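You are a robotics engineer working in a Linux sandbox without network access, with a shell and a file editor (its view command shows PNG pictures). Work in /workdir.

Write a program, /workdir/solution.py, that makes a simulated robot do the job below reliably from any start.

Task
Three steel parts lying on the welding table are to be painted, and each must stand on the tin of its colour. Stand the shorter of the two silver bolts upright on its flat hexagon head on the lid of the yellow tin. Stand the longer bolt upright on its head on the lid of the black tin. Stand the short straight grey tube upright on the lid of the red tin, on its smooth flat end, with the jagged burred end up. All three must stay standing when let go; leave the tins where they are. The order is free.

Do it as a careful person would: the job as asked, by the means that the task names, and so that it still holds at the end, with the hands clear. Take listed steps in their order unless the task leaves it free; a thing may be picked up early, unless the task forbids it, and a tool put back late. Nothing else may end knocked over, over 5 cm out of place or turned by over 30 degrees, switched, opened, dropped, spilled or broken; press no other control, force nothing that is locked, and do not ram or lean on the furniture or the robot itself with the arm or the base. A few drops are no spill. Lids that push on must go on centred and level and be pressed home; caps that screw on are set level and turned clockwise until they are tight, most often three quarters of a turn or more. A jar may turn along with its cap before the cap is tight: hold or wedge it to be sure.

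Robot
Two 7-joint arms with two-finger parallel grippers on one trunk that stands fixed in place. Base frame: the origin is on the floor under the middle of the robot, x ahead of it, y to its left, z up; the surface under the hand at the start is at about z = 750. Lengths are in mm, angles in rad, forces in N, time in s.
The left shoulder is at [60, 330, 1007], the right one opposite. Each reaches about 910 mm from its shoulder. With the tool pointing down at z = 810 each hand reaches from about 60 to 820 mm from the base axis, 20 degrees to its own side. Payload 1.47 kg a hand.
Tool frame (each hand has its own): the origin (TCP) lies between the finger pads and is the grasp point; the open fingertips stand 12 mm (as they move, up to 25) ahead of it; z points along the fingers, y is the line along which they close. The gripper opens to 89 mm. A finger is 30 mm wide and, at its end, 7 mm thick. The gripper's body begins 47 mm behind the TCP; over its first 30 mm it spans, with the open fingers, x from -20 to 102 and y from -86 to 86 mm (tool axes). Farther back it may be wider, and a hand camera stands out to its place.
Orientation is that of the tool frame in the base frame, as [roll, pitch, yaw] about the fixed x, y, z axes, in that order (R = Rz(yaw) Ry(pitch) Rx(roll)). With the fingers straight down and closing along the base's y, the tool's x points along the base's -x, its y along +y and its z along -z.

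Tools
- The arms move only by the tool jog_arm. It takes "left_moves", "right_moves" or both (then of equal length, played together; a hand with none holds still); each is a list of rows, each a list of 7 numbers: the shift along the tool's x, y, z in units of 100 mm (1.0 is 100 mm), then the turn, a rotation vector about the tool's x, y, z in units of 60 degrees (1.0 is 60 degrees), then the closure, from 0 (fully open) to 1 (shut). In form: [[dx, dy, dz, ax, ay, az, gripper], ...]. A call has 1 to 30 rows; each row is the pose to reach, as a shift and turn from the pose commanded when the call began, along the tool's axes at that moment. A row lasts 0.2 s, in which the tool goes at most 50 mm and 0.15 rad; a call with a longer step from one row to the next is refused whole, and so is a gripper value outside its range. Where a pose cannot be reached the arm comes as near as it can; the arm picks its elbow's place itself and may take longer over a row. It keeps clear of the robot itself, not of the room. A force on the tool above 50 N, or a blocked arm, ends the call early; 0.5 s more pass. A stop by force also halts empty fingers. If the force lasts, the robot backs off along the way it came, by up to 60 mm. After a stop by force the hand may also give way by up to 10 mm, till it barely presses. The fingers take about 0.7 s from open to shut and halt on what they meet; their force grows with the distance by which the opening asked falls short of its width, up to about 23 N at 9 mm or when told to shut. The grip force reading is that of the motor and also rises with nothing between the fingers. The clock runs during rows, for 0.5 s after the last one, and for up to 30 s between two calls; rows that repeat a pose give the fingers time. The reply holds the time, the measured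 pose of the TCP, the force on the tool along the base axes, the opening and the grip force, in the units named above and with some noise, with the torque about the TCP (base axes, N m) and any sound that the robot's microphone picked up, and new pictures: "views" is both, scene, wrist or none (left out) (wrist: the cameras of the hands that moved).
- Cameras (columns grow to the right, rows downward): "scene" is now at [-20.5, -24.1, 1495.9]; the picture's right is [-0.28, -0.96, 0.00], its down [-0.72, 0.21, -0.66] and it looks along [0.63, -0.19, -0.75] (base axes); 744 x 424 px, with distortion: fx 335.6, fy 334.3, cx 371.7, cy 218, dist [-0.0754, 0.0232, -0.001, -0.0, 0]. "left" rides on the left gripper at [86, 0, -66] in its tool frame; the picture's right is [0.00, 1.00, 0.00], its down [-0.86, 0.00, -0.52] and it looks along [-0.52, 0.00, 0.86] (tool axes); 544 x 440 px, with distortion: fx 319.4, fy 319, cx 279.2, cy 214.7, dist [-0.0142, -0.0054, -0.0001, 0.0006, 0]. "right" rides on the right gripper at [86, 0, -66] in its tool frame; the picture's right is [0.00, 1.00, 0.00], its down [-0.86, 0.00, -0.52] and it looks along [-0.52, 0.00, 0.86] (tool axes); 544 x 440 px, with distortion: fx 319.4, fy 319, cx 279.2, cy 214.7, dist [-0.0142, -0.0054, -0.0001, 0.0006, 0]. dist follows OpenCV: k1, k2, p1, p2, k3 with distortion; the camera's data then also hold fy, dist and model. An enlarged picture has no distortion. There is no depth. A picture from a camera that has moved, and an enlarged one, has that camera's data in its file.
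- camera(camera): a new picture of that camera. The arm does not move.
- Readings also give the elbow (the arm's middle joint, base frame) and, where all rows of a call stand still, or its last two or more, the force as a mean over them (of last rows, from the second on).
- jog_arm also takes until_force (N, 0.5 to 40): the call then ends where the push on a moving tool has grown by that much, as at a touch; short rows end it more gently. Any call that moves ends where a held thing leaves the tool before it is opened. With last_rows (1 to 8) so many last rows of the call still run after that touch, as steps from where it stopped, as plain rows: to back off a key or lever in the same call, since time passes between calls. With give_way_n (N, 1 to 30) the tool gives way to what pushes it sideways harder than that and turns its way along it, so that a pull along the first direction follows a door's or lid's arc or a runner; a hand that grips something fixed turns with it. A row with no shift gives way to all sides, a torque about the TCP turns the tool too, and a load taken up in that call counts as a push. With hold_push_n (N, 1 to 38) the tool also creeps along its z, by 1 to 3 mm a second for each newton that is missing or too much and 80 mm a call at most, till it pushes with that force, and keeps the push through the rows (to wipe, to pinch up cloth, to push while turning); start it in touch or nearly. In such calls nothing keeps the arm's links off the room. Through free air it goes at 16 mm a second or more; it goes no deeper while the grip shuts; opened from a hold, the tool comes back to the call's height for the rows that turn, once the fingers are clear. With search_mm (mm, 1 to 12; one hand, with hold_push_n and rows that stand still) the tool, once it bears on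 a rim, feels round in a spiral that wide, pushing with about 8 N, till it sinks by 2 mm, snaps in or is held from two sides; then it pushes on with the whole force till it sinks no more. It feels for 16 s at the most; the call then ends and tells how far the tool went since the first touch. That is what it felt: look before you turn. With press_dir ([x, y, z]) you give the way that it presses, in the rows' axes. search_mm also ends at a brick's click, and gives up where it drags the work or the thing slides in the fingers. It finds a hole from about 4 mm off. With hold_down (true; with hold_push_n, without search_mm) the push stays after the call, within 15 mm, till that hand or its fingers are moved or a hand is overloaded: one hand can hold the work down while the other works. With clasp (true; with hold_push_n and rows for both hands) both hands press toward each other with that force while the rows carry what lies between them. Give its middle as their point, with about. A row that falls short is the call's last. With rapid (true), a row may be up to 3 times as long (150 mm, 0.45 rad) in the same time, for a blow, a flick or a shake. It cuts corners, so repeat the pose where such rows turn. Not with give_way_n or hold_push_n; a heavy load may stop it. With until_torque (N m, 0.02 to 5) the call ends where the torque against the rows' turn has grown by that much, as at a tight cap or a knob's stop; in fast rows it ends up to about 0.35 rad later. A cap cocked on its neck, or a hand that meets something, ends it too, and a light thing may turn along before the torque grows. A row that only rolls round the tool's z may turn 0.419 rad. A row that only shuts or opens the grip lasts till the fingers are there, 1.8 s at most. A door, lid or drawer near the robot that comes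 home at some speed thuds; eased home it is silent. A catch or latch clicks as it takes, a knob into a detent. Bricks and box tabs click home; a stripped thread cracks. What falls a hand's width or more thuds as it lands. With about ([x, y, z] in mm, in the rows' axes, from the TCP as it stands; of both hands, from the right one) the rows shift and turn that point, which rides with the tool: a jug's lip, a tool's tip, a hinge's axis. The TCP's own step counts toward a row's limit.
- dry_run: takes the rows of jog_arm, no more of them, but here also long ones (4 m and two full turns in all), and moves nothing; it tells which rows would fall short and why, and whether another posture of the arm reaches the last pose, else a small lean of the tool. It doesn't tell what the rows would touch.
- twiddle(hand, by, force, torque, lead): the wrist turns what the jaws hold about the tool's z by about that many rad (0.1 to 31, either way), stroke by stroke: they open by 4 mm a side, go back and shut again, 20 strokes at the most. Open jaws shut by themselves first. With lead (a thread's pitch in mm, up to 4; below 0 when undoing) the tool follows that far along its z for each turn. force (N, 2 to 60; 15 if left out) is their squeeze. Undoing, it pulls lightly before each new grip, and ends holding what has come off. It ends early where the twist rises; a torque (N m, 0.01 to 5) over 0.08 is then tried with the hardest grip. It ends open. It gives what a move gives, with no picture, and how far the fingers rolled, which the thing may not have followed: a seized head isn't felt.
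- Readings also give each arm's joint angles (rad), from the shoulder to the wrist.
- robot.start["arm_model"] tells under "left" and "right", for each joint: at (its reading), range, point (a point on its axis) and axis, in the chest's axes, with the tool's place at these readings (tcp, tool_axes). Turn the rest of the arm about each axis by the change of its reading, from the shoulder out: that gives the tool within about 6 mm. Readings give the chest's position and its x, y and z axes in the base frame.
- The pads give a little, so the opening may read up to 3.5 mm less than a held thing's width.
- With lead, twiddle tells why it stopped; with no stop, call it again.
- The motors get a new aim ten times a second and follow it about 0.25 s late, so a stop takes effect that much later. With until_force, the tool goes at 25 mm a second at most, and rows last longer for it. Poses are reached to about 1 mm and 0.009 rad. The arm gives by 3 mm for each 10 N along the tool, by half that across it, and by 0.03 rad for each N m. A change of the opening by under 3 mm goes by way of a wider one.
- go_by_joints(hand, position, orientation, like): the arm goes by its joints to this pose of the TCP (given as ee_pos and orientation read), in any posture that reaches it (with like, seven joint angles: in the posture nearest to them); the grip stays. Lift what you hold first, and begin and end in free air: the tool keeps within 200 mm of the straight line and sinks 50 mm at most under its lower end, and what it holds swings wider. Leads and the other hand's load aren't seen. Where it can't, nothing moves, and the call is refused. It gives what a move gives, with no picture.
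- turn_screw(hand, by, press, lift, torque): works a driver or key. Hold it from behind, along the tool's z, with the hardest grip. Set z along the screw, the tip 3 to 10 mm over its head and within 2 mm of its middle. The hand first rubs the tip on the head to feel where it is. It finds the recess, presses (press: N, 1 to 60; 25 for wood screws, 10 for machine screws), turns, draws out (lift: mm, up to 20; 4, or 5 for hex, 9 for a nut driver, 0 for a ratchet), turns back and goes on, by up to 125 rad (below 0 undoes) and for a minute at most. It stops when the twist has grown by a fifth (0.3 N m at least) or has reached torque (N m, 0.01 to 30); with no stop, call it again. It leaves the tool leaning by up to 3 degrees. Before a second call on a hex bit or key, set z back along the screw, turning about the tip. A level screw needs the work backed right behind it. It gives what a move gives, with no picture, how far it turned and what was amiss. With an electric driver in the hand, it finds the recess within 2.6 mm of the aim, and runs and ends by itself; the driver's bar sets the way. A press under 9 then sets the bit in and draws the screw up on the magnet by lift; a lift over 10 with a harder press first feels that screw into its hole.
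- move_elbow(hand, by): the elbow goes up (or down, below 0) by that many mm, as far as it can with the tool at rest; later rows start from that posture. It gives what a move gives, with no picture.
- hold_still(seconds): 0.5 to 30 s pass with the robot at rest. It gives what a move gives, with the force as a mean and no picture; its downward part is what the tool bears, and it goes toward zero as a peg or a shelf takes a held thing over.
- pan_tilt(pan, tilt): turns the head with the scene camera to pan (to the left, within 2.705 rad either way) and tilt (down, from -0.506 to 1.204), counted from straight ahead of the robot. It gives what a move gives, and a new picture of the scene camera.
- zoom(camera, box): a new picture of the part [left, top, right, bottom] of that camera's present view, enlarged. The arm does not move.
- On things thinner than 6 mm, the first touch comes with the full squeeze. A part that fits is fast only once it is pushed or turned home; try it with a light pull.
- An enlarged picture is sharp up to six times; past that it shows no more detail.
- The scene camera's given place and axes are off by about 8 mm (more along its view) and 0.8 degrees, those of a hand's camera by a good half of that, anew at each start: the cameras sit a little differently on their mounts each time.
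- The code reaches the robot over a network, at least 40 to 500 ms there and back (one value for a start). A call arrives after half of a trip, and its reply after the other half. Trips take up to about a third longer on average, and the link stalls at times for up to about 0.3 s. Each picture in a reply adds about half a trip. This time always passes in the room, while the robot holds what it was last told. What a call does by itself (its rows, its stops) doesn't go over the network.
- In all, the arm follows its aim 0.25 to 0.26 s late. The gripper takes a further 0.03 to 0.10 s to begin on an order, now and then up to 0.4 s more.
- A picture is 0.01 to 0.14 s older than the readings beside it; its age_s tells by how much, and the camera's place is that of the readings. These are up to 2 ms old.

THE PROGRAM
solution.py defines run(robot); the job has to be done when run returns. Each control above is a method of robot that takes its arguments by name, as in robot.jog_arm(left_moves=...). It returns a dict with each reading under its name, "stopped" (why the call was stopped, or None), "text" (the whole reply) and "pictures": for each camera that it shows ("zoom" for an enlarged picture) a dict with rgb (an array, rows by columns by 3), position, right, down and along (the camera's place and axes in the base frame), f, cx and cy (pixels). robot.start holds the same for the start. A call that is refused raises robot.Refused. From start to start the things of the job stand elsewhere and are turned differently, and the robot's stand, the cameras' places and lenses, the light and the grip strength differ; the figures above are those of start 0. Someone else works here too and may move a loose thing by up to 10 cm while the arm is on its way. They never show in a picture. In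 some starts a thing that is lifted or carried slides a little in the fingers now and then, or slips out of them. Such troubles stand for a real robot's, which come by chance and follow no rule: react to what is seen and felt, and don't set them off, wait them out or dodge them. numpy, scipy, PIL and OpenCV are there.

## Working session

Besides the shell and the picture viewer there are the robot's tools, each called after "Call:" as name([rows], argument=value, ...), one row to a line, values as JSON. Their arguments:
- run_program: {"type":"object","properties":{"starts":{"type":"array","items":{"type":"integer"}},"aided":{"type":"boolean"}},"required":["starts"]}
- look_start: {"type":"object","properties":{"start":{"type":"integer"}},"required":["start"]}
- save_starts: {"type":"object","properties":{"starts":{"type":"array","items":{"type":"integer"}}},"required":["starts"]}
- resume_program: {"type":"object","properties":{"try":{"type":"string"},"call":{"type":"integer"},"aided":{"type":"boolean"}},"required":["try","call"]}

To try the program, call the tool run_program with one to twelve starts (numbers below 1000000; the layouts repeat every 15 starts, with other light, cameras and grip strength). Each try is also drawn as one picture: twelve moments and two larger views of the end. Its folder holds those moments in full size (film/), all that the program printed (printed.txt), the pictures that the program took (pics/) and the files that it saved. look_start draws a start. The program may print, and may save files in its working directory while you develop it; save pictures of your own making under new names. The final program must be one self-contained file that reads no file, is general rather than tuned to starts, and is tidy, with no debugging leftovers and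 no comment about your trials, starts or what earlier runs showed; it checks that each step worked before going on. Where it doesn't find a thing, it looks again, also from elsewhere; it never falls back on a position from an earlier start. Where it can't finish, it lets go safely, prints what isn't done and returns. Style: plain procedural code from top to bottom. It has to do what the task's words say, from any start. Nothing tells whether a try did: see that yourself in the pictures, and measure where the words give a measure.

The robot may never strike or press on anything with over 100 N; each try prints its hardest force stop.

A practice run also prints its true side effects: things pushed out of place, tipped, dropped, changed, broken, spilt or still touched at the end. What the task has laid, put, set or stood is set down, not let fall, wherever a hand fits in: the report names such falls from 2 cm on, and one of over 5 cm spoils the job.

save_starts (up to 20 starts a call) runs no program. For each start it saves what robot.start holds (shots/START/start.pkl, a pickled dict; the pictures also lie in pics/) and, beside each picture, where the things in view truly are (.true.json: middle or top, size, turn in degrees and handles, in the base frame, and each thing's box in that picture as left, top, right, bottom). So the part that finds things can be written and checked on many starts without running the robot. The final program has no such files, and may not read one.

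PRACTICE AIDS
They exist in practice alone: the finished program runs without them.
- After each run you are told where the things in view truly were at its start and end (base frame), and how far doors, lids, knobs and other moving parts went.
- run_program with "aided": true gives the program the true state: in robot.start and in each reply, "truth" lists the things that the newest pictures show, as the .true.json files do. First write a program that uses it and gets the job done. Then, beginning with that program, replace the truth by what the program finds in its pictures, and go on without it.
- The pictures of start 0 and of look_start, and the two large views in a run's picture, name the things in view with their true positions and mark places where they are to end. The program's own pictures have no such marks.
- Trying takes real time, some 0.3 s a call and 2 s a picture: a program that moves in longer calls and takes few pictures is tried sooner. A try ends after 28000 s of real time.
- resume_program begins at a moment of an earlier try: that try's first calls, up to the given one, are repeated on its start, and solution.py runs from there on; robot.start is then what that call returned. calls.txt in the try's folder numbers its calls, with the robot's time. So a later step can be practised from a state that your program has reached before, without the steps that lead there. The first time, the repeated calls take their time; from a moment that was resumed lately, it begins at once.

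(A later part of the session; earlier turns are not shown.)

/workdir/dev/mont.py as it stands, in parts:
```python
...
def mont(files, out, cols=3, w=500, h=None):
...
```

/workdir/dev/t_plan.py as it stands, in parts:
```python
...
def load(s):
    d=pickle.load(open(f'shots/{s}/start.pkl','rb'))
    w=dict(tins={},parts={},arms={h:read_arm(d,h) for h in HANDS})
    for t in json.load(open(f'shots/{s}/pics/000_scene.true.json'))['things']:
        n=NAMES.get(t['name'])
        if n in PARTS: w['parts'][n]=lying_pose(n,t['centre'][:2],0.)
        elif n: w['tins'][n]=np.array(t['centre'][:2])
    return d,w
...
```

```bash
cd /workdir; cat dev/b_motion.py dev/d_plan.py
```

```text
# ---------------------------------------------------------------- moving

def tool_pose(world, hand):
    pose = np.eye(4)
    pose[:3, :3] = Rotation.from_euler("xyz", world["reply"][hand + "_orientation"]).as_matrix()
    pose[:3, 3] = world["reply"][hand + "_ee_pos"]
    return pose


def joints_now(world, hand):
    return np.array(world["reply"][hand + "_joint angles"])


def finger_gap(world, hand):
    return world["reply"][hand + "_finger_gap"]


def jog(world, hand, goal, step=30.0, **options):
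    """Go straight to a pose, by step mm a row. True if nothing stopped the move."""
    change = np.linalg.inv(tool_pose(world, hand)) @ goal
    shift, turn = change[:3, 3], Rotation.from_matrix(change[:3, :3]).as_rotvec()
    count = min(30, 1 + int(max(np.linalg.norm(shift) / step, np.linalg.norm(turn) / 0.12)))
    last = np.r_[shift / 100, turn / (60 * DEG)]
    rows = [[*(last * (k + 1) / count).tolist(), world["closure"][hand]] for k in range(count)]
    world["reply"] = world["robot"].jog_arm(**{hand + "_moves": rows}, **options)
    log(world, hand, "jog", goal)  # DEV
    return not world["reply"]["stopped"]


def rise(world, hand, by, step=30.0):
    return jog(world, hand, shifted(tool_pose(world, hand), by * UP), step)


def set_fingers(world, hand, *gaps):
    """Take the fingers through the given openings, with the tool at rest."""
    rows = [[0.0] * 6 + [float(np.clip(1 - gap / FULL_GAP, 0, 1))] for gap in gaps]
    if rows[-1][6] != world["closure"][hand]:
        world["closure"][hand] = rows[-1][6]
        world["reply"] = world["robot"].jog_arm(**{hand + "_moves": rows + rows[-1:]})
        log(world, hand, "fingers")  # DEV


def touch_down(world, hand, depth):
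    """Sink slowly by up to depth mm. True if the hand or its load came to bear on something."""
    strokes = int(np.ceil(depth / 20))
    for _ in range(strokes):
        goal = shifted(tool_pose(world, hand), -depth / strokes * UP)
        if not jog(world, hand, goal, step=0.8, until_force=3.0):
            return True
    return False


def plan_route(world, hand, goal, goal_joints, load):
    """The lowest clear way to a pose: straight up, across by the joints, straight down."""
    arm, posts = world["arms"][hand], obstacles(world)
    ends = np.stack([tool_pose(world, hand), goal])
    seeds = np.stack([joints_now(world, hand), goal_joints])
    best, best_room = None, 3.0
    for level in ends[:, 2, 3].min() + np.arange(0, 300, 25):
        raised = ends.copy()
        raised[:, 2, 3] = np.maximum(ends[:, 2, 3], level)
        joints, reached = inverse(arm, raised, seeds)
        kept = ends[:, 2, 3] >= level
        joints[kept] = seeds[kept]
        if not (reached | kept).all():
            continue
        path = np.linspace(joints[0], joints[1], 40)
        room = clearance(arm, path, finger_gap(world, hand), posts)
        tools = forward(arm, path)[0]
        if load is not None:
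            room = np.minimum(room, gap_to_posts(apply(tools, load[:, :3]), load[:, 3], posts))
        room = min(room.min(), tools[:, 2, 3].min() - TABLE_Z - 45)
        if room > best_room:
            best, best_room = (raised, path), room
        if room >= 28:
            break
    say("route", best_room)  # DEV
    return best


def swing(world, hand, goal, path):
    """Go by the joints along a path; where that is refused, in shorter legs."""
    angles = Rotation.from_matrix(goal[:3, :3]).as_euler("xyz")
    try:
        world["reply"] = world["robot"].go_by_joints(
            hand=hand, position=goal[:3, 3].tolist(), orientation=angles.tolist(), like=path[-1].tolist())
    except world["robot"].Refused as e:
        say("refused", e)  # DEV
        if len(path) < 15:
            return False
        half = len(path) // 2
        via = forward(world["arms"][hand], path[half:half + 1])[0][0]
        return swing(world, hand, via, path[:half + 1]) and swing(world, hand, goal, path[half:])
    log(world, hand, "swing %s" % np.round(path[-1], 2), goal)  # DEV
    return not world["reply"]["stopped"]


def travel(world, hand, goal, goal_joints, load=None):
    """Take the hand to a pose in free air. load: spheres round what it holds, in the tool frame."""
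    route = plan_route(world, hand, goal, goal_joints, load)
    if route is None:
        return False
    (first, second), path = route
    world["parked"].discard(hand)
    if first[2, 3] > tool_pose(world, hand)[2, 3] + 1 and not jog(world, hand, first):
        return False
    if not swing(world, hand, second, path):
        return False
    if second[2, 3] > goal[2, 3] + 1 and not jog(world, hand, goal):
        return False
    return is_at(world, hand, goal)


def is_at(world, hand, goal):
    miss = np.linalg.inv(tool_pose(world, hand)) @ goal
    return np.linalg.norm(miss[:3, 3]) < 5 and Rotation.from_matrix(miss[:3, :3]).magnitude() < 0.06


def park(world, hand):
    """Take a hand to its own side, out of the way of the other arm and of the head's view."""
    if hand in world["parked"]:
        return
    arm = world["arms"][hand]
    shoulder = arm["points"][0]
    place = [shoulder[0] + 320, shoulder[1] * 1.3, LID_Z + 220]
    goals = make_pose(place, np.arange(0, 360, 20) * DEG, np.pi)
    joints, reached = inverse(arm, goals)
    best = np.argmin(np.abs(joints[:, 6] - 0.6 * joints_now(world, hand)[6]) + 100 * ~reached)
    if travel(world, hand, goals[best], joints[best]):
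        world["parked"].add(hand)


def make_way_for(world, hand):
    park(world, HANDS[1 - HANDS.index(hand)])


# ---------------------------------------------------------------- planning

def rate_poses(world, hand, tools, gap, posts):
    """Joint angles for stacked tool poses, and a cost that is infinite where a pose won't do."""
    arm = world["arms"][hand]
    joints, reached = inverse(arm, tools)
    room = clearance(arm, joints, gap, posts)
    points = forward(arm, joints)[1]
    stretch = np.linalg.norm(points[:, 5] - points[:, 0], axis=1)
    spare = np.minimum(joints - arm["limits"][0], arm["limits"][1] - joints).min(1)
    cost = (np.maximum(0, 35 - room) ** 2 / 100 + np.maximum(0, stretch - 615) / 10
            + 5 * np.maximum(0, 0.45 - spare))
    return joints, np.where(reached & (room > 4), cost, np.inf)


def rate_targets(world, name, hand, grip, targets):
    """Like rate_poses, for poses of a part that the hand holds with the given grip."""
    posts = obstacles(world, without=name)
    middle = middle_of(name, targets[0])
    beneath = (np.linalg.norm(posts[:, :2] - middle[:2], axis=1) < posts[:, 2]) & (posts[:, 3] < middle[2])
    posts[beneath, 3] -= 25
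    return rate_poses(world, hand, targets @ grip, PARTS[name]["opening"], posts)


def best_stand(world, name, hand, grip):
    """The best way round for standing a held part on its tin: cost, part pose and joint angles."""
    place = world["tins"][PARTS[name]["tin"]]
    outward = place - world["arms"][hand]["points"][0, :2]
    turns = np.arange(-120, 121, 8) * DEG
    targets = make_pose([*place, LID_Z], np.arctan2(outward[1], outward[0]) + np.pi + turns)
    joints, cost = rate_targets(world, name, hand, grip, targets)
    cost = cost + 0.5 * np.abs(turns)
    best = np.argmin(cost)
    return cost[best], targets[best], joints[best]


def standing_grips(world, name):
    """Hands and grips with which the part can be stood on its tin, the best first."""
    grips = []
    for hand, lean in itertools.product(HANDS, (32, 38, 44, 50)):
        grip = grip_pose(name, lean * DEG)
        cost = best_stand(world, name, hand, grip)[0] + abs(lean - 44) / 12
        if np.isfinite(cost):
            grips.append(dict(hand=hand, grip=grip, cost=cost, layover=None))
    return sorted(grips, key=lambda plan: plan["cost"])


def plan_layover(world, name, grips):
    """A grip, and a new pose on the table from which one of the standing grips can be taken."""
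    pose = world["parts"][name]
    here = middle_of(name, pose)[:2]
    spots = free_spots(world, name)
    if not len(spots):
        return None
    which, turns = grid(np.arange(len(spots)), np.arange(-180, 180, 30) * DEG).T
    spots = spots[which.astype(int)]
    targets = lying_pose(name, spots, heading_of(pose) + turns)
    onward = np.min([rate_targets(world, name, plan["hand"], plan["grip"], targets)[1] * 2 + plan["cost"]
                     for plan in grips[:2]], 0)
    onward += np.linalg.norm(spots - here, axis=1) / 100 + 0.3 * np.abs(turns)
    order = np.argsort(onward)[:40]
    best = None
    for hand, lean, flipped in itertools.product(HANDS, (-20, 0, 20, 38), (False, True)):
        grip = grip_pose(name, lean * DEG, flipped)
        first, taking = rate_targets(world, name, hand, grip, pose[None])
        if not np.isfinite(taking[0]):
            continue
        joints, laying = rate_targets(world, name, hand, grip, targets[order])
        cost = (taking + laying + onward[order] + 0.3 * np.abs(joints - first).max(1)
                + abs(lean) / 30 + (hand != grips[0]["hand"]))
        k = np.argmin(cost)
        if cost[k] < (best["cost"] if best else np.inf):
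            best = dict(hand=hand, grip=grip, cost=cost[k], layover=targets[order[k]])
    return best


def plan_move(world, name):
    """How to take a part: straight to its tin if there is room, else to a better pose on the table."""
    grips = standing_grips(world, name)
    if not grips:
        return None
    pose = world["parts"][name][None]
    taking = [rate_targets(world, name, plan["hand"], plan["grip"], pose)[1][0] for plan in grips]
    totals = np.add(taking, [plan["cost"] for plan in grips])
    direct = grips[np.argmin(totals)] if np.isfinite(totals.min()) else None
    say("plan", name, np.round(totals, 1), round(grips[0]["cost"], 1))  # DEV
    if totals.min() < grips[0]["cost"] + 3 + 3 * world["layovers"][name]:
        return direct
    return plan_layover(world, name, grips) or direct
```

```bash
cd /workdir; cat dev/c_vision.py
```

```text
# ---------------------------------------------------------------- pictures

def make_view(picture, offset=(0.0, 0.0, 0.0)):
    """A picture without distortion, with its projection; offset corrects the camera's place."""
    lens = np.array([[picture["f"], 0, picture["cx"]],
                     [0, picture.get("fy", picture["f"]), picture["cy"]], [0, 0, 1.0]])
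    rgb = np.ascontiguousarray(picture["rgb"])
    if picture.get("dist") is not None:
        maps = cv2.initUndistortRectifyMap(lens, np.array(picture["dist"], float), None, lens,
                                           rgb.shape[1::-1], cv2.CV_32FC1)
        rgb = cv2.remap(rgb, *maps, cv2.INTER_CUBIC, borderMode=cv2.BORDER_REPLICATE)
    axes = np.array([picture["right"], picture["down"], picture["along"]])
    return dict(rgb=rgb, f=picture["f"], eye=picture["position"] + np.array(offset), axes=axes,
                matrix=lens @ axes, open=np.ones(rgb.shape[:2], np.uint8))


def project(view, points):
    seen = (points - view["eye"]) @ view["matrix"].T
    return seen[..., :2] / np.maximum(seen[..., 2:], 1.0)


def pixels_per_mm(view, point):
    return view["f"] / max((point - view["eye"]) @ view["axes"][2], 50.0)


def pixel_indices(view, spots):
    """Row and column of each spot, and whether it lies in the picture and is not covered."""
    height, width = view["open"].shape
    columns, rows = np.rint(spots[..., 0]).astype(int), np.rint(spots[..., 1]).astype(int)
    inside = (columns > 1) & (columns < width - 2) & (rows > 1) & (rows < height - 2)
    rows, columns = rows * inside, columns * inside
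    return rows, columns, inside & (view["open"][rows, columns] > 0)


def covered(view, solids):
    """The view with all that lies behind the given convex solids masked out."""
    mask = view["open"].copy()
    for corners in solids:
        corners = corners[(corners - view["eye"]) @ view["axes"][2] > 10]
        if len(corners) > 2:
            cv2.fillConvexPoly(mask, cv2.convexHull(np.rint(project(view, corners)).astype(np.int32)), 0)
    return dict(view, open=mask)


def circle(radius, height, degrees):
    """Points and tangents of a circle round the z axis, six numbers to a row."""
    c, s = np.cos(np.multiply(degrees, DEG)), np.sin(np.multiply(degrees, DEG))
    return np.c_[radius * c, radius * s, height + 0 * c, -s, c, 0 * c]


def finger_solids(tool, gap):
    tip, y = fingertip_reach(gap), gap / 2
    blocks = [grid([-16, 16], [y - 0.5, y + 9], [tip + 1, tip - 45]),
              grid([-16, 16], [y, y + 13], [tip - 17, tip - 45]),
              grid([-16, 20], [y, y + 26], [tip - 40, tip - 70])]
    return [apply(tool, block * [1, side, 1]) for block in blocks for side in (1, -1)]


def tin_solids(places):
    rim = circle(TIN_RADIUS + 1, 0, np.arange(0, 360, 15))[:, :3]
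    return [np.vstack([rim + [*place, TABLE_Z], rim + [*place, LID_Z]]) for place in places]


def log_grey(view, sigma):
    grey = np.log(view["rgb"].astype(np.float32).mean(2) + 20)
    return cv2.GaussianBlur(grey, (0, 0), sigma)


def edge_maps(view, point, slacks, firm=1.0):
    """Strength of sharp edges from 0 to 1, in eight directions for each slack (mm at the point)."""
    scale = pixels_per_mm(view, point)
    sigma = max(0.7, 0.4 * scale)
    slopes = []
    for blur in (sigma, 3 * sigma + 1):
        grey = log_grey(view, blur)
        slopes.append((cv2.Sobel(grey, -1, 1, 0) / 8, cv2.Sobel(grey, -1, 0, 1) / 8))
    (across, down), soft = slopes
    faint = max(2.5 * np.percentile(np.hypot(across - soft[0], down - soft[1]), 40), 0.005)
    direction, maps = np.arctan2(across, -down), []
    for angle in np.arange(8) * np.pi / 8:
        c, s = float(np.cos(angle)), float(np.sin(angle))
        size = np.maximum(np.abs(across * s - down * c) - 0.7 * np.abs(soft[0] * s - soft[1] * c) - faint, 0)
        maps.append(np.float32(size / (size + 2 * firm * faint) * np.maximum(np.cos(2 * (direction - angle)), 0)))
    sizes = [2 * int(slack * scale + 0.5) + 1 for slack in slacks]
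    return np.stack([cv2.dilate(layer, cv2.getStructuringElement(cv2.MORPH_ELLIPSE, (size, size)))
                     for size in sizes for layer in maps])


def edge_support(view, maps, points, tangents, slack_index=0):
    """How strong an edge the picture has at each point along its tangent, and whether it is in view."""
    spots = project(view, points)
    way = project(view, points + tangents) - spots
    bins = np.rint(np.arctan2(way[..., 1], way[..., 0]) * 8 / np.pi).astype(int) % 8
    rows, columns, visible = pixel_indices(view, spots)
    return maps[bins + 8 * slack_index, rows, columns] * visible, visible


def climb(score, start, steps, rounds):
    """The best value near start on ever finer grids, and its score; score takes rows of values."""
    best, steps = np.array(start, float), np.array(steps, float)
    pattern = grid(*[[0, -1, 1, -2, 2]] * len(steps))
    for _ in range(rounds):
        trials = best + pattern * steps
        scores = score(trials)
        best, steps = trials[np.argmax(scores)], steps * 0.6
    return best, scores.max()


def camera_offset(picture, tool, gap):
    """Where a hand camera really sits, as a shift in the tool frame, from the outline of the fingers."""
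    tip, y = fingertip_reach(gap), gap / 2
    corners = np.array([[-15.5, y + 0.5, tip - 24], [-15.5, y + 0.5, tip], [15.5, y + 0.5, tip],
                        [15.5, y + 7.5, tip], [15.5, y + 7.5, tip - 18]])
    edges = np.vstack([np.c_[np.linspace(a, b, 14)[2:-2], np.tile(unit(b - a), (10, 1))]
                       for a, b in zip(corners, corners[1:])])
    edges = np.vstack([edges, edges * [1, -1, 1, 1, -1, 1]])
    view = make_view(picture)
    maps = edge_maps(view, tool[:3, 3], [0.0], firm=4.0)

    def score(offsets):
        points = apply(tool, edges[:, :3] - offsets[:, None])
        return edge_support(view, maps, points, edges[:, 3:] @ tool[:3, :3].T)[0].mean(1)

    across = np.arange(-13, 14.0)
    trials = grid(across, across, np.arange(-28, 29, 2.0)) @ view["axes"] @ tool[:3, :3]
    return climb(score, trials[np.argmax(score(trials))], [0.6] * 3, 3)


# ---------------------------------------------------------------- outlines

def lines(sides, start, end, count, toward=0.0):
    """Points and tangents of lines along the z axis, at the given places along y."""
    places = grid([toward], sides, np.linspace(start, end, count))
    return np.c_[places, np.tile(UP, (len(places), 1))]


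def crosswise(samples):
    return np.c_[samples[:, :3], np.tile([0, 1, 0], (len(samples), 1))]


def jagged(height, side=0):
    """Edges that run across a tube's rim, as those of burrs do."""
    rim = circle(17.3, height, side + np.linspace(-50, 50, 7))
    return np.vstack([np.c_[rim[:, :3], rim[:, 3:] * slant + UP] for slant in (-0.8, 0.8)])


def outline(kind):
    """The edges that a round thing shows to an eye on its +x side.

    A feature has a weight (below zero where there should be no edge), is exact or loose in
    its place, and is made of pieces that show always, or only from above or below along the axis.
    """
    exact, loose, always, above, below = 0, 1, 0, 1, -1
    near = np.linspace(-60, 60, 5)
    far = near + 180
    if kind == "tin":
        around = np.arange(0, 360, 15)
        features = [
            (2, exact, [(circle(34.8, 100, around), always), (circle(36.6, 100, around + 7), always)]),
            (1, exact, [(circle(43, 100, around), always)]),
            (1, exact, [(lines([-41.5, 41.5], 8, 80, 6), always), (circle(43, 2, near), always),
                        (circle(43, 90, near), always)]),
            (-1, exact, [(circle(30, 100, around), always)]),
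            (-1, exact, [(circle(41.5, z, near), always) for z in (15, 25, 75)])]
    elif kind == "tube":
        features = [
            (2, exact, [(lines([-16.7, 16.7], 3, 100, 10), always)]),
            (1.5, exact, [(circle(17, 0, near), always), (circle(17, 0, far), below)]),
            (2, loose, [(jagged(108), always), (jagged(108, 180), above)]),
            (-1.5, loose, [(jagged(2), always)]),
            (-2, loose, [(circle(17, z, [-35, 35]), always) for z in range(9, 100, 10)]),
            (-1, exact, [(circle(17, -7, near), above), (circle(17, -7, far), below),
                         (lines([-16.7, 16.7], -14, -8, 2), always),
                         (circle(18, 118, near), below), (circle(18, 118, far), above)])]
    else:
        end = PARTS[kind]["length"]
        wide = np.array([-65, -50, -25, 0, 25, 50, 65])
        features = [
            (0.7, exact, [(lines([-6.6, 6.6], 14, end - 1, 8), always)]),
            (2, loose, [(circle(6.6, z, [-45, 0, 45]), always) for z in np.linspace(16, end - 2, 8)]),
            (0.7, exact, [(lines([-11.8, 11.8], 2, 8, 3), always)]),
            (1.5, exact, [(circle(11.2, 0.3, wide), always), (circle(11.2, 0.3, far), below),
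                          (circle(11.2, 9, wide), always)]),
            (0.7, exact, [(circle(6.6, end, near), always), (circle(6.6, end, far), above)]),
            (-0.7, exact, [(circle(11.2, z, [-20, 20]), always) for z in (4, 5, 6.5)]),
            (-1.5, loose, [(crosswise(lines([-9.5, 9.5], 22, end, 8)), always)]),
            (-0.5, exact, [(lines([-13, 13], 22, end, 4), always)]),
            (-1, loose, [(circle(6, end + beyond, side[1:4]), seen)
                         for beyond in (6, 10) for side, seen in ((near, below), (far, above))]),
            (-0.7, loose, [(circle(12, -9, near[1:4]), above), (circle(12, -9, far[1:4]), below)])]
    rows = np.vstack([np.c_[samples, np.tile([seen, slack, k], (len(samples), 1))]
                      for k, (_, slack, pieces) in enumerate(features) for samples, seen in pieces])
    return dict(points=rows[:, :3], tangents=rows[:, 3:6], shown=rows[:, 6], slack=rows[:, 7].astype(int),
                member=np.eye(len(features))[rows[:, 8].astype(int)],
                weights=np.array([feature[0] for feature in features]))


OUTLINES = {kind: outline(kind) for kind in ("tin", *PARTS)}


def facing(view, poses):
    """The stacked poses, each turned about its own z so that its x faces the camera."""
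    axis, turned = poses[:, :3, 2], poses.copy()
    turned[:, :3, 1] = unit(np.cross(axis, view["eye"] - poses[:, :3, 3]))
    turned[:, :3, 0] = np.cross(turned[:, :3, 1], axis)
    return turned


def match(view, maps, kind, poses, detail=False):
    """For stacked poses: how well the picture shows the thing's outline there, at most 1."""
    model = OUTLINES[kind]
    poses = facing(view, poses)
    height = ((view["eye"] - poses[:, :3, 3]) * poses[:, :3, 2]).sum(1, keepdims=True)
    tangents = model["tangents"] @ poses[:, :3, :3].transpose(0, 2, 1)
    support, visible = edge_support(view, maps, apply(poses, model["points"]), tangents, model["slack"])
    shown = model["shown"] * (height - model["points"][:, 2]) >= 0
    counted = np.maximum((shown & visible) @ model["member"], 0.6 * (shown @ model["member"]))
    means = (support * shown) @ model["member"] / np.maximum(counted, 1)
    if detail: return means  # DEV
    return means @ model["weights"] / model["weights"].clip(0).sum()


def thread_share(view, grey, name, poses):
    """For stacked poses: the share of the shading along a bolt's shank that repeats with its thread."""
    along = np.linspace(HEAD_HEIGHT, PARTS[name]["length"], 4 * THREAD_TURNS + 1)
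    points = np.vstack([circle(6.5, along, np.full(len(along), angle))[:, :3] for angle in (-20, 20)])
    spots = project(view, apply(facing(view, poses), points)).astype(np.float32)
    shading = cv2.remap(grey, spots, None, cv2.INTER_LINEAR).reshape(len(poses), 2, -1).mean(1)
    ripple = np.diff(shading) * pixel_indices(view, spots[:, 1:len(along)])[2]
    power = np.abs(np.fft.rfft(ripple * np.hanning(len(along) + 1)[1:-1] ** 0.5)) ** 2
    return power[:, THREAD_TURNS] / (power[:, 3:19].sum(1) + 0.05)


def resting_poses(kind, upright, floor, values):
    """Poses for rows of x, y and, for a thing that lies, its heading."""
    if upright:
        return make_pose(np.c_[values[:, :2], np.full(len(values), floor)])
    return lying_pose(kind, values[:, :2], values[:, 2], floor)


def matching_maps(view, focus):
    """Edge maps for a rough and for a fine fit of things near a point."""
    sharp, near, loose = np.split(edge_maps(view, focus, [0.3, 0.9, 2.0]), 3)
    return np.vstack([loose, loose]), np.vstack([0.5 * sharp + 0.35 * near + 0.15 * loose, loose])


def spot_things(view, kind, upright, floor, centre, reach, count):
    """The best few fits (quality, pose) of a thing that rests within reach of a point."""
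    places = centre + grid(*[np.arange(-reach, reach + 1, 4.0)] * 2)
    level = floor + (100 if kind == "tin" else 8)
    focus = np.r_[centre, level]
    rough, fine = matching_maps(view, focus)
    global FINE; FINE = fine  # DEV
    scale = pixels_per_mm(view, focus)
    grey = log_grey(view, max(0.4, 0.5 * scale))
    if reach > 60:
        rows, columns, visible = pixel_indices(view, project(view, np.c_[places, np.full(len(places), level)]))
        size = 1 + int(scale * {"tin": 90, "tube": 45}.get(kind, 14))
        places = places[cv2.blur(rough.max(0), (size, size))[rows, columns] * visible > 0.12]
    trials = places
    if not upright:
        headings = np.arange(0, 360, 7.5 if kind == "tube" else 10) * DEG
        trials = np.c_[np.repeat(places, len(headings), 0), np.tile(headings, len(places))]

    def shape(values, maps):
        return match(view, maps, kind, resting_poses(kind, upright, floor, values))

    def thread(values):
        return thread_share(view, grey, kind, resting_poses(kind, upright, floor, values))

    def for_all(score):
        return np.concatenate([score(trials[k:k + 500]) for k in range(0, len(trials), 500)] + [[]])

    threaded = kind.endswith("bolt")
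    bonus = 0.0
    if threaded:
        bonus = for_all(thread)
        likely = np.argsort(-bonus)[:4000]
        trials, bonus = trials[likely], 0.5 * np.minimum(bonus[likely], 0.6)
    scores = for_all(lambda values: shape(values, rough)) + bonus
    fits = []
    while len(fits) < count and len(trials):
        first = trials[np.argmax(scores)]
        values, quality = climb(lambda values: shape(values, fine), first, [1.5, 1.5, 3 * DEG][:len(first)], 5)
        if threaded:
            quality *= min(1.0, thread(values[None])[0] / 0.45)
        fits.append((quality, resting_poses(kind, upright, floor, values[None])[0]))
        apart = np.linalg.norm(trials[:, :2] - first[:2], axis=1) > (60 if kind == "tin" else 14)
        other = apart | (np.cos(trials - first)[:, 2:] < 0).any(1)
        trials, scores = trials[other], scores[other]
    return sorted(fits, key=lambda fit: -fit[0])


def spot_held(view, name, pose, pivot):
    """How a held part sits off its expected pose: (quality, [slide, tilt about the pivot, sag])."""
    rough, fine = matching_maps(view, pose[:3, 3])

    def score(values, maps):
        doubt = (values / [200, 300 * DEG, 25]) ** 2
        return match(view, maps, name, pose @ slip_pose(values, pivot)) - doubt.sum(1)

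    trials = grid(np.arange(-33, 22, 3), np.arange(-28, 29, 4) * DEG, [-4, 0, 4])
    values, quality = climb(lambda values: score(values, fine), trials[np.argmax(score(trials, rough + fine))],
                            [1.5, 3 * DEG, 2.0], 5)
    return quality, values


def slip_pose(values, pivot):
    slide, tilt, sag = np.moveaxis(values, -1, 0)
    return make_pose(np.stack([sag, 0 * sag, pivot + 0 * sag], -1), 0.0, tilt) @ make_pose((slide - pivot)[..., None] * UP)


def tin_colour(view, place):
    """The paint colour on the side of a tin, or None if the picture doesn't tell."""
    wall = np.vstack([circle(41.5, z, np.linspace(-65, 65, 14))[:, :3] for z in range(15, 80, 8)])
    rows, columns, visible = pixel_indices(view, project(view, apply(facing(view, make_pose([[*place, TABLE_Z]])), wall)[0]))
    if visible.mean() < 0.3 or np.linalg.norm(view["eye"][:2] - place) < 90:
        return None
    paint = np.median(view["rgb"][rows[visible], columns[visible]], 0)
    red, green, blue = paint / np.median(view["rgb"][view["open"] > 0], 0)
    global RGB; RGB = np.array([red, green, blue])  # DEV
    if green > 1.8 * blue and red > 1.8 * blue:
        return "yellow"
    if red > 1.5 * green and red > 1.5 * blue:
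        return "red"
    return "black" if max(red, green, blue) < 0.72 else None
```

```bash
cd /workdir; cat dev/aided.py dev/common.py dev/show.py dev/t_more.py dev/t_plan.py
```

```text
import pickle, time
NAMES={'40 mm hex bolt':'short bolt','55 mm hex bolt':'long bolt','tube stub':'tube','black enamel tin':'black','yellow enamel tin':'yellow','primer tin':'red'}
REC=[]
def say(*a): print(*a)
def log(world, hand, what, goal=None):
    r=world['reply']; s=''
    if goal is not None:
        m=np.linalg.inv(tool_pose(world,hand))@goal
        s='miss %s %.3f'%(np.round(goal[:3,3]-tool_pose(world,hand)[:3,3],1),Rotation.from_matrix(m[:3,:3]).magnitude())
    known=('clock','left_','right_','chest','head','left joints','right joints')
    extra=[l for l in r['text'].split('\n') if not l.startswith(known)]
    print('   ',r['clock'],hand[0],what,r[hand+'_ee_pos'],s,'gap',r[hand+'_finger_gap'],r[hand+'_grasp_force'],'F',r[hand+'_contact_force'],'q',np.round(joints_now(world,hand),2).tolist(),r['stopped'] or '',extra or '')
def free_spots(world,name):
    here=middle_of(name,world['parts'][name])[:2]
    sp=here+grid([-60,0,60],[-60,0,60])
    sp=sp[sp[:,0]>world['minx']]
    posts=obstacles(world,name)
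    d=(np.linalg.norm(sp[:,None]-posts[:,:2],axis=2)-posts[:,2]).min(1)
    return sp[d>PARTS[name]['length']/2+15]
def snap(world,cam,tag,**extra):
    r=world['robot'].camera(camera=cam)
    keep(world,r,cam,cam,tag,**extra)
    return r['pictures'][cam]
def keep(world,r,key,cam,tag,**extra):
    T={NAMES[t['name']]:t for t in r['truth'] if t['name'] in NAMES}
    world['truth'].update(T)
    REC.append(dict(tag=tag,cam=cam,pic=r['pictures'][key],truth=dict(world['truth']),parts=dict(world['parts']),tool=tool_pose(world,cam) if cam!='scene' else None,gap=finger_gap(world,cam) if cam!='scene' else None,**extra))
def zoom_at(world,cam,pic,P,half,tag,**extra):
    d=P-pic['position']; z=d@pic['along']
    u,v=pic['cx']+pic['f']*(d@pic['right'])/z,pic['cy']+pic['f']*(d@pic['down'])/z
    H,W=pic['rgb'].shape[:2]; h=pic['f']*half/z; w=h*W/H
    r=world['robot'].zoom(camera=cam,box=[int(max(0,u-w)),int(max(0,v-h)),int(min(W,u+w)),int(min(H,v+h))])
    keep(world,r,'zoom',cam,tag,**extra)
def sync(world,names):
    moved=False
    for n,t in world['truth'].items():
        c=np.array(t['centre'])
        if n not in PARTS:
            if n in world['tins'] and np.linalg.norm(world['tins'][n]-c[:2])>3: print('MOVED',n,t)
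            world['tins'][n]=c[:2]
        elif n in names:
            old=world['parts'].get(n)
            h=(t['yaw']+90)*DEG
            ref=heading_of(old) if old is not None else (np.pi if n=='tube' else 0)
            if np.cos(h-ref)<0: h+=np.pi
            world['parts'][n]=lying_pose(n,c[:2],h)
            if old is not None and np.linalg.norm(middle_of(n,old)-c)>6: print('MOVED',n,t,middle_of(n,old)); moved=True
    return moved
def look(world,hand,P,tag,half):
    make_way_for(world,hand); set_fingers(world,hand,FULL_GAP)
    yaw,tilt=grid(np.arange(0,360,20)*DEG,np.array([0,-18,18,-35])*DEG).T
    goals=make_pose(P,yaw,np.pi+tilt)@make_pose([0,0,-300.],0,31.2*DEG)@make_pose([-86,0,66.])
    q,c=rate_poses(world,hand,goals,FULL_GAP,obstacles(world))
    c=c+0.5*np.abs(q-joints_now(world,hand)).max(1)+4*np.abs(tilt)
    k=np.argmin(c)
    if np.isfinite(c[k]) and travel(world,hand,goals[k],q[k]):
        pic=snap(world,hand,'look '+tag)
        if half: zoom_at(world,hand,pic,P,half,'lookzoom '+tag)
def attempt(world,name):
    part=PARTS[name]
    t0=time.time(); plan=plan_move(world,name); print('plantime',time.time()-t0)
    if plan is None: print('NO PLAN'); return True
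    look(world,plan['hand'],middle_of(name,world['parts'][name]),name,90)
    if sync(world,[name]): return False
    hand,grip=plan['hand'],plan['grip']
    print('==',name,hand,'layover' if plan['layover'] is not None else 'direct',np.round(np.degrees(np.arcsin(-grip[2,2]))),plan['cost'])
    goal=world['parts'][name]@grip
    q=rate_targets(world,name,hand,grip,world['parts'][name][None])[0]
    hover=shifted(goal,60*UP)
    set_fingers(world,hand,part['opening'])
    if not travel(world,hand,hover,inverse(world['arms'][hand],hover[None],q)[0][0]): print('TRAVEL FAILED'); return False
    snap(world,hand,'hover '+name)
    if sync(world,[name]): return False
    jog(world,hand,shifted(goal,5*UP),step=20)
    print('touch',touch_down(world,hand,14), 'dz',tool_pose(world,hand)[2,3]-goal[2,3])
    rise(world,hand,1.5+(fingertip_reach(part['width'])-fingertip_reach(part['opening']))*-goal[2,2])
    set_fingers(world,hand,part['width']+10,0)
    grip=np.linalg.inv(world['parts'][name])@tool_pose(world,hand)
    old=world['parts'].pop(name)
    rise(world,hand,30,step=15)
    def held(tag):
        snap(world,hand,tag+' '+name,grip=grip)
        p=tool_pose(world,hand)@np.linalg.inv(grip); t=world['truth'][name]
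        print('held',tag,np.round(t['centre']-middle_of(name,p),1),t['tilt'],np.round(np.degrees(np.arccos(p[2,2])),1),t['yaw'],finger_gap(world,hand))
        if finger_gap(world,hand)<5:
            print('LOST'); world['robot'].hold_still(seconds=2); snap(world,'scene','lost'); world['parts'][name]=old; sync(world,[name]); return False
        return True
    if not held('lifted'): return False
    if plan['layover'] is None:
        _,target,q=best_stand(world,name,hand,grip); q=q[None]
    else:
        target=plan['layover']; q=rate_targets(world,name,hand,grip,target[None])[0]
    hover=shifted(target@grip,45*UP)
    load=part_spheres(name); load[:,:3]=apply(np.linalg.inv(grip),load[:,:3])
    ok=travel(world,hand,hover,inverse(world['arms'][hand],hover[None],q)[0][0],load)
    if not held('over'): return False
    if not ok: print('CARRY FAILED'); return True
    sync(world,[])
    if plan['layover'] is None: target[:2,3]=world['tins'][part['tin']]
    goal=target@grip
    jog(world,hand,shifted(goal,45*UP))
    jog(world,hand,shifted(goal,8*UP),step=15)
    print('touch',touch_down(world,hand,18), 'dz',tool_pose(world,hand)[2,3]-goal[2,3])
    if not held('down'): return False
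    set_fingers(world,hand,part['width']+2,part['width']+8,part['opening'])
    world['parts'][name]=target
    if plan['layover'] is None:
        jog(world,hand,shifted(tool_pose(world,hand),-60*goal[:3,2]),step=15)
    else: rise(world,hand,60)
    snap(world,hand,'after '+name)
    print('after',world['truth'][name])
    if plan['layover'] is not None:
        world['layovers'][name]+=1; sync(world,[name]); return False
    return True
def survey(world,tag):
    for h in HANDS: park(world,h)
    r=world['reply']=world['robot'].pan_tilt(pan=0.,tilt=0.9)
    keep(world,r,'scene','scene',tag)
    pic=r['pictures']['scene']
    zoom_at(world,'scene',pic,np.array([560,40,750.]),340,tag+' wide')
    zoom_at(world,'scene',pic,np.array([500,20,750.]) if tag=='first' else np.array([720,80,850.]),170,tag+' mid')
def run(robot):
    world=dict(robot=robot,reply=robot.start,arms={h:read_arm(robot.start,h) for h in HANDS},closure={h:0. for h in HANDS},parked=set(),tins={},parts={},truth={},layovers={n:0 for n in PARTS})
    try:
        for c in ('scene',)+HANDS: keep(world,robot.start,c,c,'start')
        survey(world,'first')
        sync(world,PARTS)
        world['minx']=world['truth']['tube']['centre'][0]-1
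        for name in sorted(PARTS,key=lambda n:-world['tins'][PARTS[n]['tin']][0]):
            for k in range(5):
                if attempt(world,name): break
        survey(world,'last')
    finally:
        pickle.dump(REC,open('rec.pkl','wb'))
    print('.'*1500)
import sys,pickle,glob,re,time,os
sys.path.insert(0,'dev')
from mont import mont
exec(open('dev/a_head.py').read()+open('dev/c_vision.py').read())
np.set_printoptions(precision=2,suppress=True,linewidth=200)
def recs(pattern,tag):
    for d in sorted(glob.glob('runs/'+pattern)):
        if not os.path.exists(d+'/rec.pkl'): continue
        R=pickle.load(open(d+'/rec.pkl','rb'))
        off={r['cam']:camera_offset(r['pic'],r['tool'],r['gap'])[0] for r in R if r['tag']=='start' and r['cam']!='scene'}
        for i,r in enumerate(R):
            if re.search(tag,r['tag']):
                v=make_view(r['pic'],r['tool'][:3,:3]@off[r['cam']] if r['cam']!='scene' else (0,0,0))
                if r['cam']!='scene': v=covered(v,finger_solids(r['tool'],r['gap']))
                r['id']=d[5:]+':%d'%i
                yield r,v
def draw(im,v,kind,pose,col=(0,255,0)):
    m=OUTLINES[kind]; axis=pose[:3,2]; sight=v['eye']-pose[:3,3]; h=sight@axis
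    f=pose.copy(); f[:3,0]=unit(sight-h*axis); f[:3,1]=np.cross(axis,f[:3,0])
    for p,w,s in zip(project(v,apply(f,m['points'])),m['member']@m['weights'],m['shown']*(h-m['points'][:,2])>=0):
        if s and abs(p).max()<1e4: cv2.circle(im,(int(round(p[0])),int(round(p[1]))),1,col if w>0 else (255,0,0),-1)
import sys,pickle,re
sys.path.insert(0,'dev')
from mont import mont
R=pickle.load(open(sys.argv[1]+'/rec.pkl','rb'))
sel=[r for r in R if re.search(sys.argv[2],r['tag'])]
print([r['tag'] for r in sel])
mont([r['pic']['rgb'] for r in sel],'pics/m.png',int(sys.argv[3]),int(sys.argv[4]))
exec(open('dev/common.py').read())
for r,v in recs('00[34]*','first mid'):
  for n in PARTS:
    t0=time.time(); F=spot_things(v,n,False,750.,np.array([500,20.]),350,5)
    print(r['id'],n[:5],'%.1fs'%(time.time()-t0),[(round(float(s),2),*np.round(middle_of(n,p)[:2]).astype(int).tolist(),round(heading_of(p)/DEG)) for s,p in F[:4]],'up',round(spot_things(v,n,True,750.,np.array([500,20.]),350,3)[0][0],2))
for r,v in recs('00[34]*','^(lifted|over|down|after)'):
    k,n=r['tag'].split(' ',1); t=r['truth'][n]; out=''
    if k!='after':
        g=r['grip']; direct=-g[2,2]>0.5 and g[2,0]<0
        if not direct or r['gap']<10: continue
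        p=r['tool']@np.linalg.inv(g)
        q,val=spot_held(v,n,p,PARTS[n]['bare']+21)
        out+='held %.2f %s tilt %d'%(q,(val/[1,DEG,1]).round(1),t['tilt'])
    if not direct: continue
    if k!='lifted':
        c=np.array(r['truth'][PARTS[n]['tin']]['centre'][:2])
        q,p=spot_things(v,'tin',True,750.,c+[3,5],30,1)[0]
        out+=' tin %.2f %s'%(q,(p[:2,3]-c).round(1))
    if k=='after':
        q,p=spot_things(v,n,True,850.,c+[3,5],24,2)[0]
        out+=' stand %.2f %s'%(q,(p[:2,3]-t['centre'][:2]).round(1))
    print('\n'+r['id'][9:]+' '+n[:5] if k=='lifted' else '|',out,end=' ')
import sys,json,pickle,time
sys.path.insert(0,'dev')
from a_head import *
NAMES={'40 mm hex bolt':'short bolt','55 mm hex bolt':'long bolt','tube stub':'tube','black enamel tin':'black','yellow enamel tin':'yellow','primer tin':'red'}
def load(s):
    d=pickle.load(open(f'shots/{s}/start.pkl','rb'))
    w=dict(tins={},parts={},arms={h:read_arm(d,h) for h in HANDS})
    for t in json.load(open(f'shots/{s}/pics/000_scene.true.json'))['things']:
        n=NAMES.get(t['name'])
        if n in PARTS: w['parts'][n]=lying_pose(n,t['centre'][:2],0.)
        elif n: w['tins'][n]=np.array(t['centre'][:2])
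    return d,w
if __name__=='__main__':
  np.set_printoptions(precision=2,suppress=True,linewidth=200)
  for s in range(15):
    d,w=load(s)
    if s==0: print(w['parts']['short bolt'], w['parts']['short bolt']@grip_pose('short bolt',45*DEG))
    for n in PARTS:
        posts=obstacles(w,n); out=''
        for h in HANDS:
            arm=w['arms'][h]; out+=' |'+h[0]
            for a in (25,35,45,52):
                g=grip_pose(n,a*DEG)
                q,ok=inverse(arm,(w['parts'][n]@g)[None]); c=clearance(arm,q,PARTS[n]['opening'],posts)
                G=make_pose([*w['tins'][PARTS[n]['tin']],LID_Z],np.arange(0,360,10)*DEG)@g
                q2,ok2=inverse(arm,G); c2=clearance(arm,q2,PARTS[n]['opening'],np.array([p for p in posts if not np.allclose(p[:2],w['tins'][PARTS[n]['tin']])]))
                out+=' %d:%3s/%2d'%(a,'%d'%c[0] if ok[0] else 'x',(ok2&(c2>20)).sum())
        print(s,n[:5].ljust(5),out)
```

```bash
cd /workdir; python3 dev/show.py runs/004_start4 'first wide|last|(hover|lifted|over|down|after) (short|tube)' 5 380; ls runs/004_start4; cat dev/mont.py
```

```text
['first wide', 'hover short bolt', 'lifted short bolt', 'over short bolt', 'down short bolt', 'after short bolt', 'hover short bolt', 'lifted short bolt', 'over short bolt', 'down short bolt', 'after short bolt', 'hover tube', 'lifted tube', 'over tube', 'down tube', 'after tube', 'last', 'last wide', 'last mid']
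calls.txt
film
film.png
pics
printed.txt
rec.pkl
solution.py
import sys
from PIL import Image, ImageDraw
def mont(files, out, cols=3, w=500, h=None):
    ims=[(Image.open(f) if isinstance(f,str) else Image.fromarray(f)).convert('RGB') for f in files]
    h=h or int(w*0.81)
    rows=(len(ims)+cols-1)//cols
    M=Image.new('RGB',(cols*w,rows*h))
    for i,im in enumerate(ims):
        s=min(w/im.width,h/im.height); im=im.resize((int(im.width*s),int(im.height*s)),Image.LANCZOS)
        if isinstance(files[i],str): ImageDraw.Draw(im).text((2,2),files[i].replace('runs/','').replace('pics/',''),fill=(255,255,0))
        M.paste(im,((i%cols)*w,(i//cols)*h))
    M.save(out)
if __name__=='__main__':
    mont(sys.argv[4:],sys.argv[1],int(sys.argv[2]),int(sys.argv[3]))
```

View /workdir/pics/m.png

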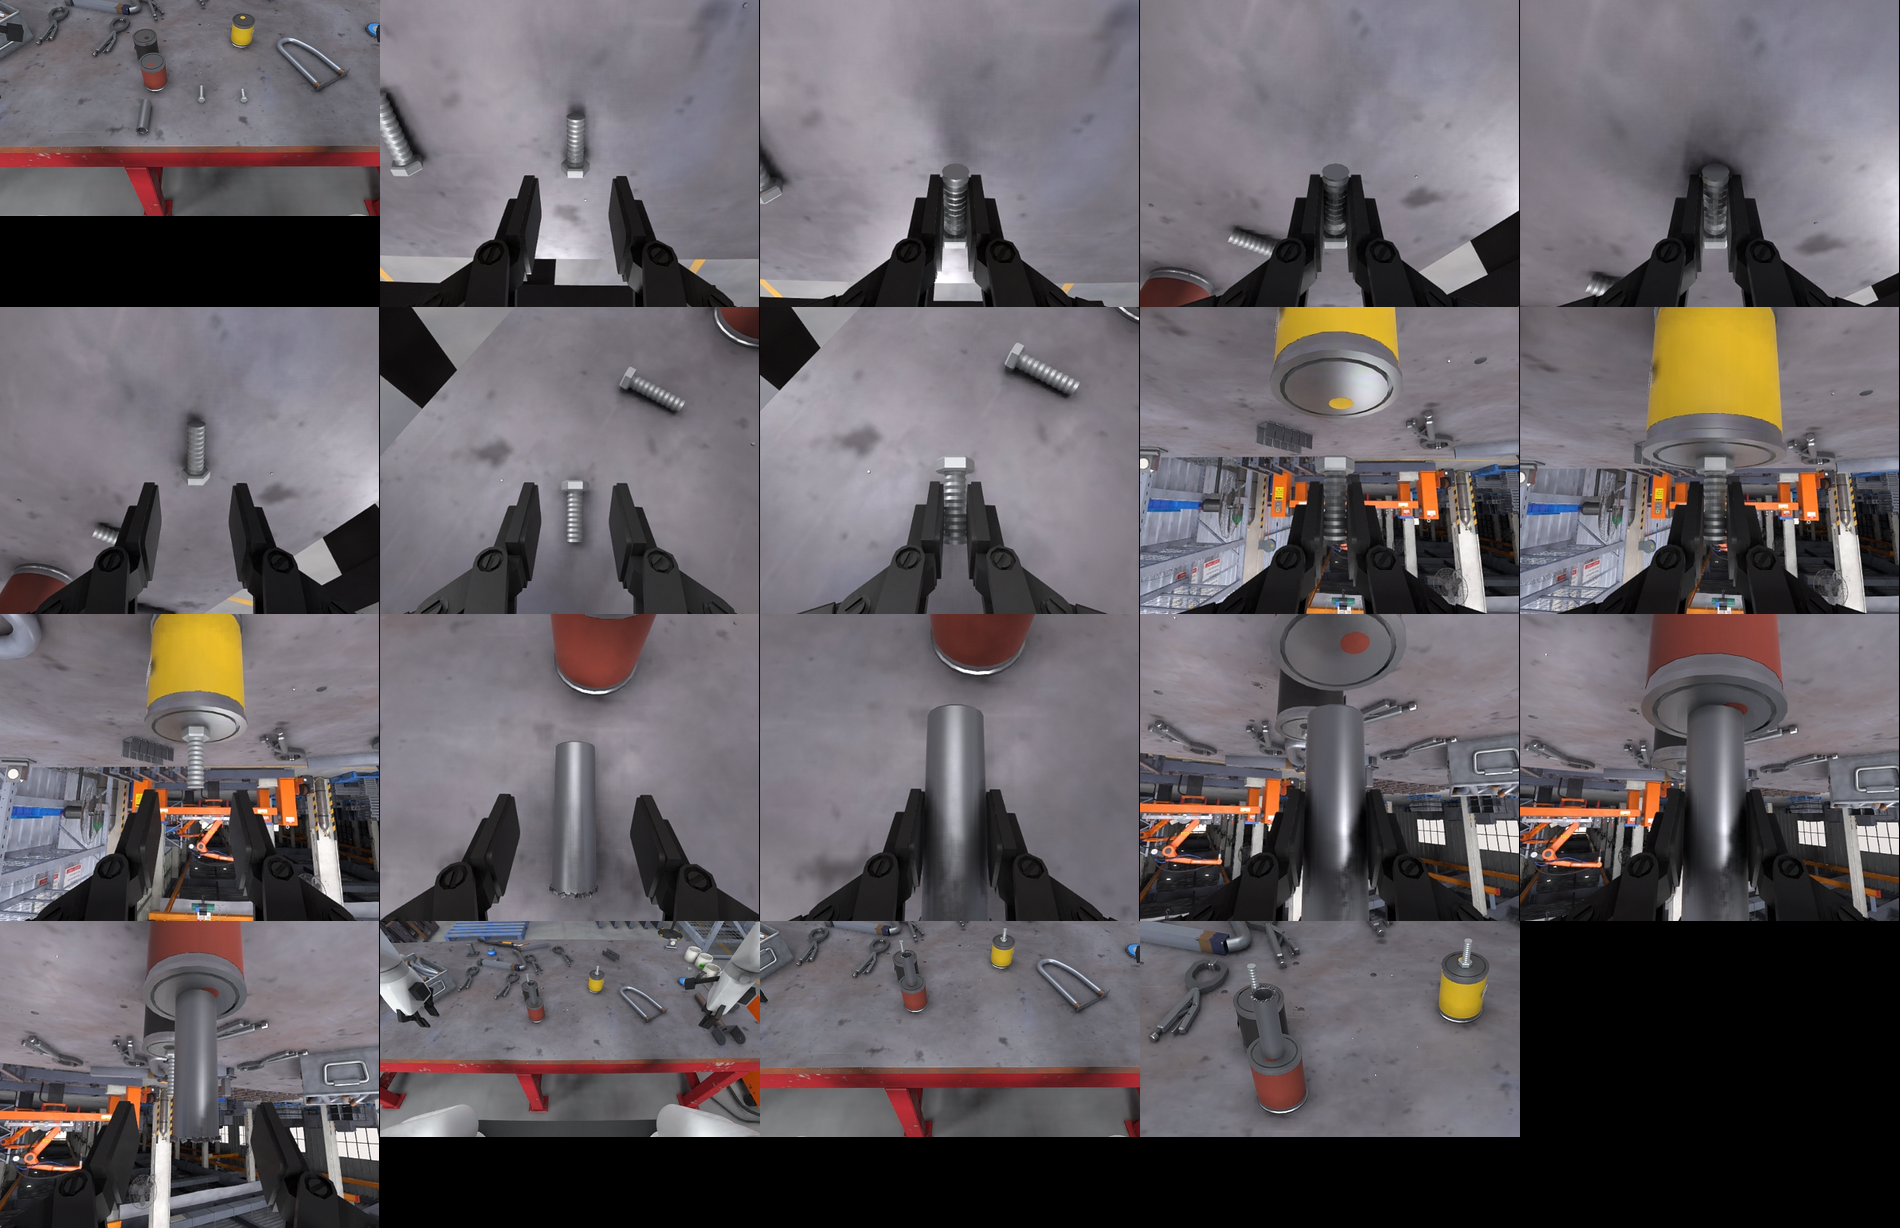

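```bash
cd /workdir; df -h . | tail -1; cat > /tmp/q.py <<'E'
import json,pickle,numpy as np
d=pickle.load(open('shots/0/start.pkl','rb'))
print(np.round(d['arm_model']['left']['range'],2).tolist())
for s in range(15):
    T=json.load(open(f'shots/{s}/pics/000_scene.true.json'))['things']
    job=[t for t in T if t['name'] in ('40 mm hex bolt','55 mm hex bolt','tube stub','black enamel tin','yellow enamel tin','primer tin')]
    out=[]
    for t in T:
        if t in job or 'centre' not in t: continue
        c=np.array(t['centre']); sz=np.array(t['size']); a=np.radians(t.get('yaw',0)); R=np.array([[np.cos(a),np.sin(a)],[-np.sin(a),np.cos(a)]])
        ds=[(np.linalg.norm(np.maximum(np.abs(R@(np.array(j['centre'][:2])-c[:2]))-sz[:2]/2,0)),j['name'][:5]) for j in job]
        dd,n=min(ds)
        if dd<190: out.append('%s h%d d%d(%s)'%(t['name'][:16],c[2]+sz[2]/2-750,dd,n))
    print(s,len(job),'; '.join(out))
E
python3 /tmp/q.py; grep -n -i -E "refused|NO PLAN|plan tube" runs/004_start12/printed.txt | cut -c1-260 | head -8
```

```text
/dev/vda        252G  1.7G   80G   3% /
[[-3.05, 3.05], [-2.02, 2.06], [-3.05, 3.05], [-0.05, 3.16], [-3.05, 3.05], [-1.66, 3.11], [-3.05, 3.05]]
0 6 
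1 6 tube handle h31 d101(yello)
2 6 
3 6 
4 6 
5 6 
6 6 
7 6 
8 6 
9 6 tube handle h31 d159(yello)
10 6 tube handle h31 d115(yello)
11 6 tube handle h31 d86(yello)
12 6 tube handle h31 d94(yello)
13 6 
14 6 tube handle h31 d151(yello)
40:refused it found no way there; nothing moved
96:refused it found no way there; nothing moved
109:plan tube [inf 0.1 inf 0.6 inf 1.1 inf 1.9] 0.1
117:refused it found no way there; nothing moved
119:refused it found no way there; nothing moved
121:refused it found no way there; nothing moved
123:plan tube [inf 0.1 inf 0.6 inf 1.1 inf 1.9] 0.1
131:refused it found no way there; nothing moved
```

```bash
cd /workdir; cat > /tmp/q2.py <<'E'
import json,pickle,numpy as np,sys
sys.path.insert(0,'dev')
from mont import mont
ims=[]
for n in ('black enamel tin','yellow enamel tin','primer tin'):
  for s in range(20):
    d=pickle.load(open(f'shots/{s}/start.pkl','rb'))
    for t in json.load(open(f'shots/{s}/pics/000_scene.true.json'))['things']:
        if t['name']==n:
            k=[k for k in t if 'box' in k][0]; l,u,r,b=map(int,t[k]); cx,cy=(l+r)//2,(u+b)//2
            ims.append(np.ascontiguousarray(d['pictures']['scene']['rgb'][max(0,cy-36):cy+36,max(0,cx-36):cx+36]))
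mont(ims,'pics/m.png',10,150,150)
E
python3 /tmp/q2.py
```

```text
Traceback (most recent call last):
  File "/tmp/q2.py", line 10, in <module>
    k=[k for k in t if 'box' in k][0]; l,u,r,b=map(int,t[k]); cx,cy=(l+r)//2,(u+b)//2
      ~~~~~~~~~~~~~~~~~~~~~~~~~~~~^^^
IndexError: list index out of range
```

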